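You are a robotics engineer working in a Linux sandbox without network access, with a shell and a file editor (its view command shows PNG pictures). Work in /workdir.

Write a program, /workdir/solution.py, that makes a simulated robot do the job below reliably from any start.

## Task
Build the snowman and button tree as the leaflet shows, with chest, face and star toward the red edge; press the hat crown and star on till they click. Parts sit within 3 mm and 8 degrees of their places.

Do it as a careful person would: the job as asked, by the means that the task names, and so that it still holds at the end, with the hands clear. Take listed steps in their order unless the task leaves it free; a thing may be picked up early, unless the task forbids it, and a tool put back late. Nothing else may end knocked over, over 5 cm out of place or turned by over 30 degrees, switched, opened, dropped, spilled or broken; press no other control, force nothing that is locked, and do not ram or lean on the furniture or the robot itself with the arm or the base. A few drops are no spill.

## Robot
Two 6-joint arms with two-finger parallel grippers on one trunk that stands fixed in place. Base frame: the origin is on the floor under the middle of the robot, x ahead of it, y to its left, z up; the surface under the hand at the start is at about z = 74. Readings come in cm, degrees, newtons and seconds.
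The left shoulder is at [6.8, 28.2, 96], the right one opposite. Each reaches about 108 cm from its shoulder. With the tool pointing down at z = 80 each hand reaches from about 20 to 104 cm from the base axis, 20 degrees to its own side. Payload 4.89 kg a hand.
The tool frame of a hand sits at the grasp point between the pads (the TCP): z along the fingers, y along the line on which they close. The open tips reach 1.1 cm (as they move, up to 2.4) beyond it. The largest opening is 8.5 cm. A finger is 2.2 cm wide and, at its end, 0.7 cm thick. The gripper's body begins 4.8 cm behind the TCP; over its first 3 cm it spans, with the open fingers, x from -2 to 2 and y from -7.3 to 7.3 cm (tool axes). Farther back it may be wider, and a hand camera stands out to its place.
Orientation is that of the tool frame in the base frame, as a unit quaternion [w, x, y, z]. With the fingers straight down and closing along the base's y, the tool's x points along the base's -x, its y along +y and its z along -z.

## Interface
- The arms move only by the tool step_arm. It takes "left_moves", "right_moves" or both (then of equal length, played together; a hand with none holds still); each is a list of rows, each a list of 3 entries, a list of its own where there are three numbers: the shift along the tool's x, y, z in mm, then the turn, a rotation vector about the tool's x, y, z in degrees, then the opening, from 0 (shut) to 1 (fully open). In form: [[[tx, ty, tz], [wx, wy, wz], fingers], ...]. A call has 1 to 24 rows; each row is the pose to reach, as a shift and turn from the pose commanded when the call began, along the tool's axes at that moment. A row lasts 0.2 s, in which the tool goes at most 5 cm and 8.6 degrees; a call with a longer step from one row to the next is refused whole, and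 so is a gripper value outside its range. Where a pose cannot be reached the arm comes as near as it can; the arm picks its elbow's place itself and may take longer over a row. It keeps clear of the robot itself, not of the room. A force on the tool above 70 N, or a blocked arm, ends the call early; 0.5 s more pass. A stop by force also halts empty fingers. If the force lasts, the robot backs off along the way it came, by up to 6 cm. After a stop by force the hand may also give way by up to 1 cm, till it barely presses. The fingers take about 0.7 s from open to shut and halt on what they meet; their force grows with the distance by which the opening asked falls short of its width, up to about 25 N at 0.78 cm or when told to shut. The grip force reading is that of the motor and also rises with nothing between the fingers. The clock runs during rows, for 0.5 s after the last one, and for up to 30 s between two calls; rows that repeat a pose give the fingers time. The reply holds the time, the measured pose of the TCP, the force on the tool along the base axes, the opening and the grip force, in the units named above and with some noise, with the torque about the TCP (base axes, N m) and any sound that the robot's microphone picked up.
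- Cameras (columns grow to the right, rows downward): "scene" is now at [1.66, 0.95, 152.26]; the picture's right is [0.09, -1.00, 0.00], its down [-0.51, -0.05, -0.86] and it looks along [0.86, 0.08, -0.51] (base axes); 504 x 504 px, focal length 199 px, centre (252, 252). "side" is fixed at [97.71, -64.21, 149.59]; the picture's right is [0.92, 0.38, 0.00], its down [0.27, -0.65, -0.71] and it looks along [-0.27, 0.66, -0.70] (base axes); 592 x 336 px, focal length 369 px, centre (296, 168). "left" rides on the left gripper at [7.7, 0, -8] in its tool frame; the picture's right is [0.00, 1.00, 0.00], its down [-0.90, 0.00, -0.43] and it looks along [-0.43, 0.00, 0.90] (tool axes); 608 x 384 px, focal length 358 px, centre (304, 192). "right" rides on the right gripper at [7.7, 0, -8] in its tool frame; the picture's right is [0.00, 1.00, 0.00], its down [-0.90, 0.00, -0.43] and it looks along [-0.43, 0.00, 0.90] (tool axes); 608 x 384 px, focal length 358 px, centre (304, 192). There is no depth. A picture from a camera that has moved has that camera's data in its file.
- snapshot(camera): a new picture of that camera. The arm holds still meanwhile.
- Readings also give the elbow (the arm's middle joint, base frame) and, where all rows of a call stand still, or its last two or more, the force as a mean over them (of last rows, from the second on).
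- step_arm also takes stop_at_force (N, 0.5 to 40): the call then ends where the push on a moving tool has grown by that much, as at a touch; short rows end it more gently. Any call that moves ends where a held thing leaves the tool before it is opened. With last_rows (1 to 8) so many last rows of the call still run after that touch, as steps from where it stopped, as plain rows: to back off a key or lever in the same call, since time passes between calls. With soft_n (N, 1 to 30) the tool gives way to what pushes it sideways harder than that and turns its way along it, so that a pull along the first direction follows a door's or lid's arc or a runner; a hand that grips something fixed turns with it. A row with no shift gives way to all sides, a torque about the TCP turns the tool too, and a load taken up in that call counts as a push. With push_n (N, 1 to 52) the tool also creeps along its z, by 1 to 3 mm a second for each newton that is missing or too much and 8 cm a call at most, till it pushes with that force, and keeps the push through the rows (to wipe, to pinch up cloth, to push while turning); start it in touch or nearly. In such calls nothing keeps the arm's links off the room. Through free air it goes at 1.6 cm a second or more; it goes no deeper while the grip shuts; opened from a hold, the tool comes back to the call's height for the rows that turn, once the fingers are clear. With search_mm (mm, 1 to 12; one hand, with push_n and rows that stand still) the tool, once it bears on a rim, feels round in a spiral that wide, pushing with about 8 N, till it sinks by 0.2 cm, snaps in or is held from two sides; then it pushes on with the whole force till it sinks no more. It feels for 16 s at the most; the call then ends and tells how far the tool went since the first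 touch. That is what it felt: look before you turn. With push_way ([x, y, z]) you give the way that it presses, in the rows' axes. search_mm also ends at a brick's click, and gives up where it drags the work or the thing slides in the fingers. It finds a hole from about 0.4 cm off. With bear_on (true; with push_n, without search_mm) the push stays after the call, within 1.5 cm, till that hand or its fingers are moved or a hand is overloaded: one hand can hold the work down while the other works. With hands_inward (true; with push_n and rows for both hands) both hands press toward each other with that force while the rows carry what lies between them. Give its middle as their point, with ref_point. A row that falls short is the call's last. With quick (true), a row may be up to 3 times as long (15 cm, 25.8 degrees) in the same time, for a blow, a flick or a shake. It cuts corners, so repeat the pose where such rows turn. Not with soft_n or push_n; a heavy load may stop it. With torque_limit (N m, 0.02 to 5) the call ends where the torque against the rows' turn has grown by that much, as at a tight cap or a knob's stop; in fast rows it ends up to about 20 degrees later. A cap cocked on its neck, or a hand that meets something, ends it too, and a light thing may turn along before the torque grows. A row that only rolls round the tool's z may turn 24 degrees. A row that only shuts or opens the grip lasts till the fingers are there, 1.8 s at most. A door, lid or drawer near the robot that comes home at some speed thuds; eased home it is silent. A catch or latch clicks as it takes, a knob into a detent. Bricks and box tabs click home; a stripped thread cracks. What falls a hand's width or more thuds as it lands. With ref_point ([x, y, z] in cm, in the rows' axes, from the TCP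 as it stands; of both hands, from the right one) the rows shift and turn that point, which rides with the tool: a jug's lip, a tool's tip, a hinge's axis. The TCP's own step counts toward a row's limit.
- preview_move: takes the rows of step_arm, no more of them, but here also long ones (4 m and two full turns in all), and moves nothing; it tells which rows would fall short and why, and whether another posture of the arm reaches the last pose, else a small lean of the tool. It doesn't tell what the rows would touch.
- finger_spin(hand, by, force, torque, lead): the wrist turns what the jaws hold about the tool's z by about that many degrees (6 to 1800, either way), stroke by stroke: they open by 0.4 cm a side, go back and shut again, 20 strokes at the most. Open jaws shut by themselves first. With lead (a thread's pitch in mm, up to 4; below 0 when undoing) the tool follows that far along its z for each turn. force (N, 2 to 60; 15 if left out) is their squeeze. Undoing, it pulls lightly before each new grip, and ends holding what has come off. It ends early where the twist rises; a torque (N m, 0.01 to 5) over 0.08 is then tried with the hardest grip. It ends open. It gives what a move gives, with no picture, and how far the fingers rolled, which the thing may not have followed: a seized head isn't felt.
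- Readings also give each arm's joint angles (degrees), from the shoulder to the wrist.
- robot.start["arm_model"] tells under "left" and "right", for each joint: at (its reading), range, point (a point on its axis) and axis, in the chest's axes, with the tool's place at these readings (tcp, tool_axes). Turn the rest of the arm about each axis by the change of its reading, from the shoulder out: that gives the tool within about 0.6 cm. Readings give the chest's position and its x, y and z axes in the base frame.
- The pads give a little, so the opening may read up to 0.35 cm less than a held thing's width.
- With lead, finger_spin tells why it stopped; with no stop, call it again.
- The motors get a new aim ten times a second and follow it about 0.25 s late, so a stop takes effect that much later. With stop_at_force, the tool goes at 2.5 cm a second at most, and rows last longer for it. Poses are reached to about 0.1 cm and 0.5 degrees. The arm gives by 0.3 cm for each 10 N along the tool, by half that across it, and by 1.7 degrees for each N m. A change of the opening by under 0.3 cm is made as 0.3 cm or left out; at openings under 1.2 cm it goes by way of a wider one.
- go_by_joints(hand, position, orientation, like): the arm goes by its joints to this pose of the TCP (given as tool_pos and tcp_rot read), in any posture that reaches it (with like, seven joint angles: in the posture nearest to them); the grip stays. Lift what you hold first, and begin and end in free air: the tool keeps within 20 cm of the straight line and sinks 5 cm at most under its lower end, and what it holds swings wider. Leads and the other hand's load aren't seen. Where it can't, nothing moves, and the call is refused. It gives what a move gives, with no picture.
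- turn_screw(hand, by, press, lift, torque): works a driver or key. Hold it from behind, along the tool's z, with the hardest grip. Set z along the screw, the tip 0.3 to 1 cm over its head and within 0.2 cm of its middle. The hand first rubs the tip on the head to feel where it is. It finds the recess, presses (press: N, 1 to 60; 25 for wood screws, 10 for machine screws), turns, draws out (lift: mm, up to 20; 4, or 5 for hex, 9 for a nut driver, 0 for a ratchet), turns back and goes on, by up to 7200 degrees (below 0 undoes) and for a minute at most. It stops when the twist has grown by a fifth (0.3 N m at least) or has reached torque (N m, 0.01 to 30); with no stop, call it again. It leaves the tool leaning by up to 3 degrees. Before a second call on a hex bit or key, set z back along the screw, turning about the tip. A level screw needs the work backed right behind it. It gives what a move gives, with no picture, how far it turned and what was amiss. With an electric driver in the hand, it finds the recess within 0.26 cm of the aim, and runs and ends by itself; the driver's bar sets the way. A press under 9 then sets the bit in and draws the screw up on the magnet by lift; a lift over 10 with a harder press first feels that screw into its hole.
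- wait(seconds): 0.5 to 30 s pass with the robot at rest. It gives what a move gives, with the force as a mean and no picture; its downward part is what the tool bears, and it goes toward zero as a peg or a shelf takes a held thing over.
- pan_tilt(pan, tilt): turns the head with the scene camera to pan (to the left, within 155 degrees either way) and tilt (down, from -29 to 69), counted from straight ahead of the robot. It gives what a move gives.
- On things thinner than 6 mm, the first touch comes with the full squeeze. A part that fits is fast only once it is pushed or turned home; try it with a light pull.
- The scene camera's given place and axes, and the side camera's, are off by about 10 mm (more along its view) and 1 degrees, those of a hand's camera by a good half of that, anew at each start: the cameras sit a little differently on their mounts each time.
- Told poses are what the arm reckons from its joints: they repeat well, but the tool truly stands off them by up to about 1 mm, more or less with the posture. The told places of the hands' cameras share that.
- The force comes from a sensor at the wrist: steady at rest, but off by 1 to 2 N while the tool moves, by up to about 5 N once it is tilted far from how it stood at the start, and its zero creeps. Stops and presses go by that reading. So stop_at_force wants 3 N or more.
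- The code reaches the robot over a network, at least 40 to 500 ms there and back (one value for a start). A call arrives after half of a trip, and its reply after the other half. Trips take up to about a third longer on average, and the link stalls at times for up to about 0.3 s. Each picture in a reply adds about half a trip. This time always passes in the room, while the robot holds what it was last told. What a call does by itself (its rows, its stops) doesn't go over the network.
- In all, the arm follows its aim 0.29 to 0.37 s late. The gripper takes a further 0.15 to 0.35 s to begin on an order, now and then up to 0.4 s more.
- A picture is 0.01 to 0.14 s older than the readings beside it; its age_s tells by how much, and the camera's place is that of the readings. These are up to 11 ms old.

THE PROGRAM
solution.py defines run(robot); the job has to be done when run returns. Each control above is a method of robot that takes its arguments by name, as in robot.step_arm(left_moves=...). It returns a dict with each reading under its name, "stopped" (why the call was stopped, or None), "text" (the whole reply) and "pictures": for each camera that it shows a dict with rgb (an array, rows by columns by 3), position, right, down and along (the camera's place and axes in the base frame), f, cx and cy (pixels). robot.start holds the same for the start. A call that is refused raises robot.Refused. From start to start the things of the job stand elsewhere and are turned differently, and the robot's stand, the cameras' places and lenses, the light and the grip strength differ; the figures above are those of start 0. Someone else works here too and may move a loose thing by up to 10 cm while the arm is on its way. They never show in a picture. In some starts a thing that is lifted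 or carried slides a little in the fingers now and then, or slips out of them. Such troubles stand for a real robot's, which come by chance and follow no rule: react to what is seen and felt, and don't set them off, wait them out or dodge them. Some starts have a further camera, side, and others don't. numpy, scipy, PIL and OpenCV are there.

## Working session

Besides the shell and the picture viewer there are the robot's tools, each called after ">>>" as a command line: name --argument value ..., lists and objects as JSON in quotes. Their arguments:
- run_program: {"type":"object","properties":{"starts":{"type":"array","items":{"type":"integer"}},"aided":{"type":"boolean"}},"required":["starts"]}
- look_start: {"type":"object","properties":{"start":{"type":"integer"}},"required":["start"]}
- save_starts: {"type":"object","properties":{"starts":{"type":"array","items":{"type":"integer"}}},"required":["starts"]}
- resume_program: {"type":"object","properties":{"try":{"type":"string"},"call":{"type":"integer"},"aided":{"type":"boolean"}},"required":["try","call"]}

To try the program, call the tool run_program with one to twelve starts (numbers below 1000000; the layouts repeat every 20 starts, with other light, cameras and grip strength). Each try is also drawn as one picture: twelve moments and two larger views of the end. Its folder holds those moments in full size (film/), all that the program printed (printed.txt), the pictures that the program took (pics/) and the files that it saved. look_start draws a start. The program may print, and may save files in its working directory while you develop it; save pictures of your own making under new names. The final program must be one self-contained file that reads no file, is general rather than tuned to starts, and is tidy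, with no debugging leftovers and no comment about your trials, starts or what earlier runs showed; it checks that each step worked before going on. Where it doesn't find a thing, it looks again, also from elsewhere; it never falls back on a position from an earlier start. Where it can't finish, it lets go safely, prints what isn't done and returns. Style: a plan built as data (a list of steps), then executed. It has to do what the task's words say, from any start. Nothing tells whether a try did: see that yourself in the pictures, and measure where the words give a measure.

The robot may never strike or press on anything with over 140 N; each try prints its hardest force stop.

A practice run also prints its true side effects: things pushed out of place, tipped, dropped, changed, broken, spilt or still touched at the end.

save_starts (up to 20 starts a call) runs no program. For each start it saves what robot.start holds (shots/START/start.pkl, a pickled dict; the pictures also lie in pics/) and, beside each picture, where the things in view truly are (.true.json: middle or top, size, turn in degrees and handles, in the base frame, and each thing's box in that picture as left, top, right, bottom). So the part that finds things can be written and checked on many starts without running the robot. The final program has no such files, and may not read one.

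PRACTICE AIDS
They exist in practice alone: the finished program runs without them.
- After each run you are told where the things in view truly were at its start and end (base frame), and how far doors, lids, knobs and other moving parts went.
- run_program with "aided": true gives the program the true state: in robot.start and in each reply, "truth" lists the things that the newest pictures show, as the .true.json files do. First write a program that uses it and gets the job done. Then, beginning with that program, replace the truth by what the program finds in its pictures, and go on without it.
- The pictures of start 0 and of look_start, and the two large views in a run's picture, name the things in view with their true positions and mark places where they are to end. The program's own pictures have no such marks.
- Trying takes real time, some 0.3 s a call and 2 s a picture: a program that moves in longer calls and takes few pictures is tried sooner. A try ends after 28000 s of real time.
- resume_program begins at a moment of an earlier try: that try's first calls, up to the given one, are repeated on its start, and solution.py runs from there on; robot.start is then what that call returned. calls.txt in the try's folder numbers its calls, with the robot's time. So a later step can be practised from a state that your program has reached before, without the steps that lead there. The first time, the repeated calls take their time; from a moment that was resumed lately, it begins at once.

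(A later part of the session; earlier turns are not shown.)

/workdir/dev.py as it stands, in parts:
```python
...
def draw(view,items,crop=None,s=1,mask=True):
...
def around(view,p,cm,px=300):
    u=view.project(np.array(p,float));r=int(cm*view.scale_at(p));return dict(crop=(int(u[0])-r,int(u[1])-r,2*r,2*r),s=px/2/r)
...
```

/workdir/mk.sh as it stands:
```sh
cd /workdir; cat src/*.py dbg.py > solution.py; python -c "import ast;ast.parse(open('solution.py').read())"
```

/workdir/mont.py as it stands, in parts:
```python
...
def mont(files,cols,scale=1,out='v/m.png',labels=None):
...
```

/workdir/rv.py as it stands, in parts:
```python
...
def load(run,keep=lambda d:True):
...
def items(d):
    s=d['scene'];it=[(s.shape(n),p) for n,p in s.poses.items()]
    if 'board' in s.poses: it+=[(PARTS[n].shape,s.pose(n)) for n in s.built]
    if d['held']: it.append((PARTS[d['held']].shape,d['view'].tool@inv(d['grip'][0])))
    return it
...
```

>>> run_program --starts '[700,701,705,709,713,717]' --aided true

```text
start 700: the program ran to its end; ended at 476 s after 206 calls; force stops 0; side effects: none; picture: runs/025_start700/film.png
truly, at the start (base frame, cm): snow board middle [82.3, -0.4, 82.6], turned -176.0 degrees; large snowball middle [74.5, 29.8, 76.7], turned -90.0 degrees; snowman chest middle [83.7, 29.8, 76.3], turned -90.0 degrees; scarf ring middle [65.3, 38.3, 75.0], turned -90.0 degrees; snowman head middle [64.6, 21.3, 76.0], turned -90.0 degrees; hat brim middle [74.5, 21.3, 74.9], turned -90.0 degrees; hat band middle [85.3, 37.7, 74.9], turned -47.0 degrees; tree trunk middle [74.5, -15.7, 75.6], turned -90.0 degrees; widest green tree button middle [74.5, -24.2, 75.0], turned -90.0 degrees; widest teal tree button middle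 [65.3, -15.7, 75.0], turned -90.0 degrees; large green tree button middle [84.2, -28.1, 75.0], turned -119.0 degrees; large teal tree button middle [65.3, -32.7, 75.0], turned -90.0 degrees; medium green tree button middle [90.9, -18.1, 74.5], turned -116.0 degrees; medium teal tree button middle [74.5, -32.7, 75.0], turned -90.0 degrees; small green tree button middle [65.3, -24.2, 75.0], turned -90.0 degrees; small teal tree button middle [85.9, 18.5, 75.0], turned 20.0 degrees
truly, at the end (base frame, cm): snow board middle [82.3, -0.4, 82.6], turned -176.0 degrees; large snowball middle [119.4, 14.8, 76.2], turned 27.0 degrees; snowman chest middle [91.2, 10.4, 75.9], turned -166.0 degrees; scarf ring middle [83.3, -3.3, 76.5], turned 132.0 degrees; snowman head middle [69.9, 42.0, 76.4], turned -141.0 degrees; hat brim middle [83.3, -3.0, 77.4], turned -141.0 degrees; hat band middle [85.2, 37.6, 74.9], turned -39.0 degrees; tree trunk middle [76.0, -14.6, 75.6], turned -7.0 degrees; widest green tree button middle [74.5, -24.2, 75.0], turned -90.0 degrees; widest teal tree button middle [65.3, -15.7, 75.0], turned -82.0 degrees; large green tree button middle [84.2, -28.1, 75.0], turned -119.0 degrees; large teal tree button middle [65.3, -32.7, 75.0], turned -90.0 degrees; medium green tree button middle [90.9, -18.1, 74.5], turned -116.0 degrees; medium teal tree button middle [74.5, -32.7, 75.0], turned -90.0 degrees; small green tree button middle [71.4, -18.6, 75.0], turned 140.0 degrees; small teal tree button middle [86.9, 18.2, 75.0], turned -56.0 degrees

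start 701: the program ran to its end; ended at 426 s after 204 calls; force stops 0; side effects: snow belly on the floor; picture: runs/025_start701/film.png
truly, at the start (base frame, cm): snow board middle [58.7, -1.5, 82.6], turned -84.0 degrees; large snowball middle [54.3, 24.9, 76.7], turned -88.0 degrees; snowman chest middle [63.5, 25.2, 76.3], turned -88.0 degrees; scarf ring middle [44.8, 33.1, 75.0], turned -88.0 degrees; snowman head middle [44.8, 16.1, 76.0], turned -88.0 degrees; hat brim middle [54.6, 16.4, 74.9], turned -88.0 degrees; hat band middle [63.2, 33.7, 74.9], turned -88.0 degrees; tree trunk middle [54.5, -20.7, 75.6], turned -90.0 degrees; widest green tree button middle [54.5, -29.2, 75.0], turned -90.0 degrees; widest teal tree button middle [45.3, -20.7, 75.0], turned -90.0 degrees; large green tree button middle [71.4, -18.2, 74.5], turned 125.0 degrees; large teal tree button middle [45.3, -37.7, 75.0], turned -90.0 degrees; medium green tree button middle [83.7, -24.7, 74.5], turned 6.0 degrees; medium teal tree button middle [54.5, -37.7, 75.0], turned -90.0 degrees; small green tree button middle [45.3, -29.2, 75.0], turned -90.0 degrees; small teal tree button middle [63.8, 16.7, 75.0], turned -88.0 degrees
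truly, at the end (base frame, cm): snow board middle [58.7, -1.5, 82.6], turned -84.0 degrees; large snowball middle [1.9, 53.7, 2.7], turned -32.0 degrees; snowman chest middle [66.4, 8.0, 75.8], turned -97.0 degrees; scarf ring middle [55.4, 15.9, 75.9], turned -130.0 degrees; snowman head middle [45.4, 16.3, 76.0], turned -92.0 degrees; hat brim middle [54.6, 16.4, 74.9], turned -89.0 degrees; hat band middle [68.3, 2.8, 74.4], turned -20.0 degrees; tree trunk middle [54.9, -6.8, 77.1], turned -50.0 degrees; widest green tree button middle [54.5, -29.2, 75.0], turned -90.0 degrees; widest teal tree button middle [64.0, -16.8, 75.6], turned 175.0 degrees; large green tree button middle [71.4, -18.2, 74.5], turned 125.0 degrees; large teal tree button middle [45.3, -37.7, 75.0], turned -90.0 degrees; medium green tree button middle [83.7, -24.7, 74.5], turned 6.0 degrees; medium teal tree button middle [54.5, -37.7, 75.0], turned -90.0 degrees; small green tree button middle [48.5, -33.1, 75.8], turned -121.0 degrees; small teal tree button middle [63.8, 16.7, 75.0], turned -88.0 degrees

start 705: the program ran to its end; ended at 493 s after 230 calls; force stops 0; side effects: snow crown on the floor; picture: runs/025_start705/film.png
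truly, at the start (base frame, cm): snow board middle [62.4, 3.4, 82.6], turned -51.0 degrees; large snowball middle [64.3, 32.0, 76.7], turned -93.0 degrees; snowman chest middle [74.4, 31.1, 76.3], turned -56.0 degrees; scarf ring middle [55.5, 40.9, 75.0], turned -93.0 degrees; snowman head middle [54.0, 24.0, 76.0], turned -93.0 degrees; hat brim middle [63.9, 23.5, 74.9], turned -93.0 degrees; hat band middle [73.9, 40.0, 74.9], turned -93.0 degrees; tree trunk middle [64.5, -15.7, 75.6], turned -90.0 degrees; widest green tree button middle [64.5, -24.2, 75.0], turned -90.0 degrees; widest teal tree button middle [55.3, -15.7, 75.0], turned -90.0 degrees; large green tree button middle [74.6, -23.1, 75.0], turned 173.0 degrees; large teal tree button middle [55.3, -32.7, 75.0], turned -90.0 degrees; medium green tree button middle [85.3, -22.1, 74.5], turned 144.0 degrees; medium teal tree button middle [64.5, -32.7, 75.0], turned -90.0 degrees; small green tree button middle [55.3, -24.2, 75.0], turned -90.0 degrees; small teal tree button middle [73.1, 23.1, 75.0], turned -93.0 degrees
truly, at the end (base frame, cm): snow board middle [62.4, 3.4, 82.6], turned -51.0 degrees; large snowball middle [84.6, 11.3, 76.7], turned 152.0 degrees; snowman chest middle [71.9, 27.3, 76.3], turned -81.0 degrees; scarf ring middle [56.8, 33.5, 75.0], turned 165.0 degrees; snowman head middle [62.6, 43.7, 76.7], turned -27.0 degrees; hat brim middle [51.9, 12.2, 74.4], turned 136.0 degrees; hat band middle [74.5, 29.9, 75.9], turned -87.0 degrees; tree trunk middle [62.9, -16.6, 75.6], turned -60.0 degrees; widest green tree button middle [64.5, -24.2, 75.0], turned -90.0 degrees; widest teal tree button middle [53.5, -16.8, 75.0], turned -85.0 degrees; large green tree button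 middle [74.6, -23.1, 75.0], turned 173.0 degrees; large teal tree button middle [55.3, -32.7, 75.0], turned -90.0 degrees; medium green tree button middle [85.3, -22.1, 74.5], turned 144.0 degrees; medium teal tree button middle [64.5, -32.7, 75.0], turned -90.0 degrees; small green tree button middle [55.3, -24.2, 75.0], turned -106.0 degrees; small teal tree button middle [73.1, 23.1, 75.0], turned -93.0 degrees

start 709: the program ran to its end; ended at 426 s after 193 calls; force stops 0; side effects: snow head on the floor; snow brim on the floor; picture: runs/025_start709/film.png
truly, at the start (base frame, cm): snow board middle [62.3, -1.5, 82.6], turned 8.0 degrees; large snowball middle [65.0, 28.0, 76.7], turned -89.0 degrees; snowman chest middle [74.7, 26.2, 76.3], turned 9.0 degrees; scarf ring middle [55.6, 36.3, 75.0], turned -89.0 degrees; snowman head middle [55.3, 19.3, 76.0], turned -89.0 degrees; hat brim middle [65.1, 19.5, 74.9], turned -89.0 degrees; hat band middle [77.4, 34.1, 74.9], turned 96.0 degrees; tree trunk middle [63.5, -24.4, 75.6], turned -92.0 degrees; widest green tree button middle [63.3, -32.9, 75.0], turned -92.0 degrees; widest teal tree button middle [54.3, -24.1, 75.0], turned -92.0 degrees; large green tree button middle [72.7, -24.6, 75.0], turned -92.0 degrees; large teal tree button middle [53.9, -41.1, 75.0], turned -92.0 degrees; medium green tree button middle [81.6, -22.1, 74.5], turned 178.0 degrees; medium teal tree button middle [63.1, -41.4, 75.0], turned -92.0 degrees; small green tree button middle [54.1, -32.6, 75.0], turned -92.0 degrees; small teal tree button middle [74.3, 19.6, 75.0], turned -89.0 degrees
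truly, at the end (base frame, cm): snow board middle [62.3, -1.5, 82.6], turned 8.0 degrees; large snowball middle [71.1, 21.6, 77.2], turned 58.0 degrees; snowman chest middle [75.2, 26.8, 76.3], turned 5.0 degrees; scarf ring middle [62.0, 29.0, 75.0], turned -84.0 degrees; snowman head middle [45.0, 24.2, 1.5], turned -113.0 degrees; hat brim middle [24.9, -1.0, 0.4], turned -46.0 degrees; hat band middle [73.2, 24.1, 74.9], turned 48.0 degrees; tree trunk middle [59.7, -25.8, 75.6], turned -96.0 degrees; widest green tree button middle [63.3, -32.9, 75.0], turned -92.0 degrees; widest teal tree button middle [54.3, -24.4, 75.0], turned -93.0 degrees; large green tree button middle [72.7, -24.6, 75.0], turned -92.0 degrees; large teal tree button middle [53.9, -41.1, 75.0], turned -92.0 degrees; medium green tree button middle [81.6, -22.1, 74.5], turned 178.0 degrees; medium teal tree button middle [63.1, -41.4, 75.0], turned -92.0 degrees; small green tree button middle [69.8, -11.5, 74.5], turned -132.0 degrees; small teal tree button middle [74.3, 19.6, 75.0], turned -89.0 degrees

start 713: the program ran to its end; ended at 429 s after 205 calls; force stops 0; side effects: snow belly on the floor; picture: runs/025_start713/film.png
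truly, at the start (base frame, cm): snow board middle [68.4, 7.0, 82.6], turned 25.0 degrees; large snowball middle [69.5, 34.8, 76.7], turned -90.0 degrees; snowman chest middle [78.7, 34.7, 76.3], turned -90.0 degrees; scarf ring middle [60.4, 43.3, 75.0], turned -90.0 degrees; snowman head middle [59.6, 26.3, 76.0], turned -90.0 degrees; hat brim middle [69.5, 26.3, 74.9], turned -90.0 degrees; hat band middle [78.8, 43.2, 74.9], turned -90.0 degrees; tree trunk middle [67.7, -13.8, 75.6], turned -91.0 degrees; widest green tree button middle [67.5, -22.3, 75.0], turned -91.0 degrees; widest teal tree button middle [58.5, -13.6, 75.0], turned -91.0 degrees; large green tree button middle [86.3, -16.1, 74.5], turned -8.0 degrees; large teal tree button middle [58.2, -30.6, 75.0], turned -91.0 degrees; medium green tree button middle [86.2, -8.4, 74.5], turned -122.0 degrees; medium teal tree button middle [67.4, -30.8, 75.0], turned -91.0 degrees; small green tree button middle [58.3, -22.1, 75.0], turned -91.0 degrees; small teal tree button middle [78.0, 27.6, 75.0], turned -148.0 degrees
truly, at the end (base frame, cm): snow board middle [68.4, 7.0, 82.6], turned 25.0 degrees; large snowball middle [43.5, 23.6, 2.2], turned -18.0 degrees; snowman chest middle [87.0, 8.9, 75.9], turned 105.0 degrees; scarf ring middle [60.2, 43.3, 75.0], turned -76.0 degrees; snowman head middle [66.2, 27.6, 76.0], turned -109.0 degrees; hat brim middle [68.2, 24.1, 76.0], turned -62.0 degrees; tree trunk middle [84.6, 14.8, 75.1], turned 94.0 degrees; widest green tree button middle [67.5, -22.3, 75.0], turned -91.0 degrees; widest teal tree button middle [65.6, 17.0, 74.5], turned -81.0 degrees; large green tree button middle [86.3, -16.1, 74.5], turned -8.0 degrees; large teal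 tree button middle [58.2, -30.6, 75.0], turned -91.0 degrees; medium green tree button middle [86.2, -8.4, 74.5], turned -122.0 degrees; medium teal tree button middle [67.4, -30.8, 75.0], turned -91.0 degrees; small green tree button middle [75.1, 5.5, 76.5], turned -96.0 degrees; small teal tree button middle [78.0, 27.6, 75.0], turned -148.0 degrees; tiny present middle [88.9, 42.5, 75.3], turned -159.0 degrees

start 717: the program ran to its end; ended at 535 s after 239 calls; force stops 0; side effects: none; picture: runs/025_start717/film.png
truly, at the start (base frame, cm): snow board middle [67.6, 2.4, 82.6], turned 1.0 degrees; large snowball middle [64.6, 30.6, 76.7], turned -93.0 degrees; snowman chest middle [75.1, 27.4, 76.3], turned -1.0 degrees; scarf ring middle [55.8, 39.5, 75.0], turned -93.0 degrees; snowman head middle [54.3, 22.6, 76.0], turned -93.0 degrees; hat brim middle [64.2, 22.1, 74.9], turned -93.0 degrees; hat band middle [76.6, 35.8, 74.9], turned 74.0 degrees; tree trunk middle [61.8, -16.9, 75.6], turned -84.0 degrees; widest green tree button middle [62.6, -25.4, 75.0], turned -84.0 degrees; widest teal tree button middle [52.6, -17.8, 75.0], turned -84.0 degrees; large green tree button middle [73.0, -18.0, 75.0], turned -44.0 degrees; large teal tree button middle [54.3, -34.7, 75.0], turned -84.0 degrees; medium green tree button middle [88.7, -11.7, 74.5], turned 125.0 degrees; medium teal tree button middle [63.5, -33.8, 75.0], turned -84.0 degrees; small green tree button middle [53.5, -26.3, 75.0], turned -84.0 degrees; small teal tree button middle [73.3, 21.7, 75.0], turned -93.0 degrees
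truly, at the end (base frame, cm): snow board middle [67.6, 2.4, 82.6], turned 1.0 degrees; large snowball middle [69.9, 24.6, 76.7], turned 177.0 degrees; snowman chest middle [72.5, 14.8, 76.2], turned 3.0 degrees; scarf ring middle [64.0, 15.7, 75.2], turned 131.0 degrees; snowman head middle [51.6, 32.2, 76.2], turned -51.0 degrees; hat brim middle [64.1, 22.6, 74.9], turned -108.0 degrees; hat band middle [58.8, 13.1, 74.4], turned -9.0 degrees; tree trunk middle [70.1, -0.4, 77.1], turned -100.0 degrees; widest green tree button middle [62.6, -25.4, 75.0], turned -84.0 degrees; widest teal tree button middle [52.7, -17.9, 75.0], turned -83.0 degrees; large green tree button middle [73.0, -18.0, 75.0], turned -44.0 degrees; large teal tree button middle [54.3, -34.7, 75.0], turned -84.0 degrees; medium green tree button middle [88.7, -11.7, 74.5], turned 125.0 degrees; medium teal tree button middle [63.5, -33.8, 75.0], turned -84.0 degrees; small green tree button middle [63.4, -21.5, 75.0], turned 123.0 degrees; small teal tree button middle [73.3, 21.7, 75.0], turned -93.0 degrees
```

```bash
cd /workdir && sh mk.sh; grep -h "DROP\|FAILED" runs/025_*/dbg.txt | python -c "
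import sys,re,collections
D=collections.defaultdict(list)
for l in sys.stdin:
    if 'FAILED' in l: D['failed'].append(l.strip()[7:60]);continue
    n=l.split('DROP ')[1].split(' from')[0];x=[float(v) for v in re.findall(r'-?\d+\.?\d*',l)]
    if len(x)<6: D[n].append(f'h{x[2]-74:.0f} ?');continue
    D[n].append(f'h{x[2]-74:.0f} d{((x[0]-x[3])**2+(x[1]-x[4])**2)**.5:.0f} z{x[5]} t{x[7]:.0f}')
for n,v in D.items(): print(n,' | '.join(v))
"
cat > t49.py <<'E'
from rv import *
ims=[];nm=[]
for r in sorted(glob.glob('runs/025_*')):
    L=load(r[5:],lambda d:d['tag'].startswith('drop'))
    G={}
    for d in L: G.setdefault(d['tag'],[]).append(d)
    for t,ds in G.items():
        p=t.split('|')
        if p[1]=='?': continue
        if float(p[3])<10: continue
        c=eval(p[1]);d=ds[min(1,len(ds)-1)]
        ims.append(draw(d['view'],[],mask=False,**around(d['view'],c,5,230)));nm.append(r[-3:]+p[0][4:]+' t'+p[3])
mont(ims,6,1,'v/a.png',nm)
E
python t49.py
```

```text
trunk h23 d7 z75.6 t90 | h23 d1 z77.1 t0 | h15 d1 z75.6 t90 | h23 d22 z75.1 t90 | h23 d1 z77.1 t0
gift h22 ? | h19 ? | h11 ? | h19 ? | h23 ?
chest h22 d12 z75.9 t180 | h23 d4 z75.8 t0 | h23 d1 z76.3 t0 | h19 d0 z76.3 t0 | h20 d17 z75.9 t180 | h23 d2 z76.2 t90
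head h23 d19 z76.5 t58 | h19 d1 z76.0 t0 | h22 d24 z76.7 t90 | h22 d21 z1.5 t180 | h22 d6 z76.0 t180 | h15 d11 z76.2 t8
hat band h11 d0 z74.9 t0 | h23 d5 z74.4 t0 | h23 d2 z75.9 t90 | h23 d1 z74.9 t180 | h15 d0 z74.9 t0 | h23 d5 z74.4 t180
hat crown h11 ? | h11 ? | h23 ? | h11 ? | h23 ? | h23 ?
snowball h23 d37 z76.2 t0 | h15 d58 z2.7 t116 | h23 d24 z76.7 t90 | h23 d18 z77.2 t116 | h23 d23 z2.2 t0 | h15 d9 z76.7 t180
scarf h23 d0 z76.5 t0 | h24 d1 z75.9 t0 | h23 d2 z75.0 t180 | h24 d2 z75.0 t0 | h15 d0 z75.0 t0 | h24 d4 z75.8 t176
hat brim h23 d0 z77.4 t0 | h23 d7 z74.4 t180 | h23 d26 z0.4 t180 | h23 d1 z76.0 t35 | h15 d1 z74.9 t0
widest teal button h11 d0 z75.0 t0 | h23 d6 z75.6 t166 | h11 d2 z75.0 t0 | h23 d1 z75.0 t0 | h23 d5 z74.5 t0 | h23 d0 z75.0 t0
small green button h23 d3 z75.0 t180 | h15 d5 z75.8 t90 | h19 d1 z75.0 t0 | h23 d8 z74.5 t0 | h23 d1 z76.5 t0 | h24 d7 z75.0 t180
failed no grip reaches the hat brim | the trunk is no longer under the fingers | the gift could not be taken
```

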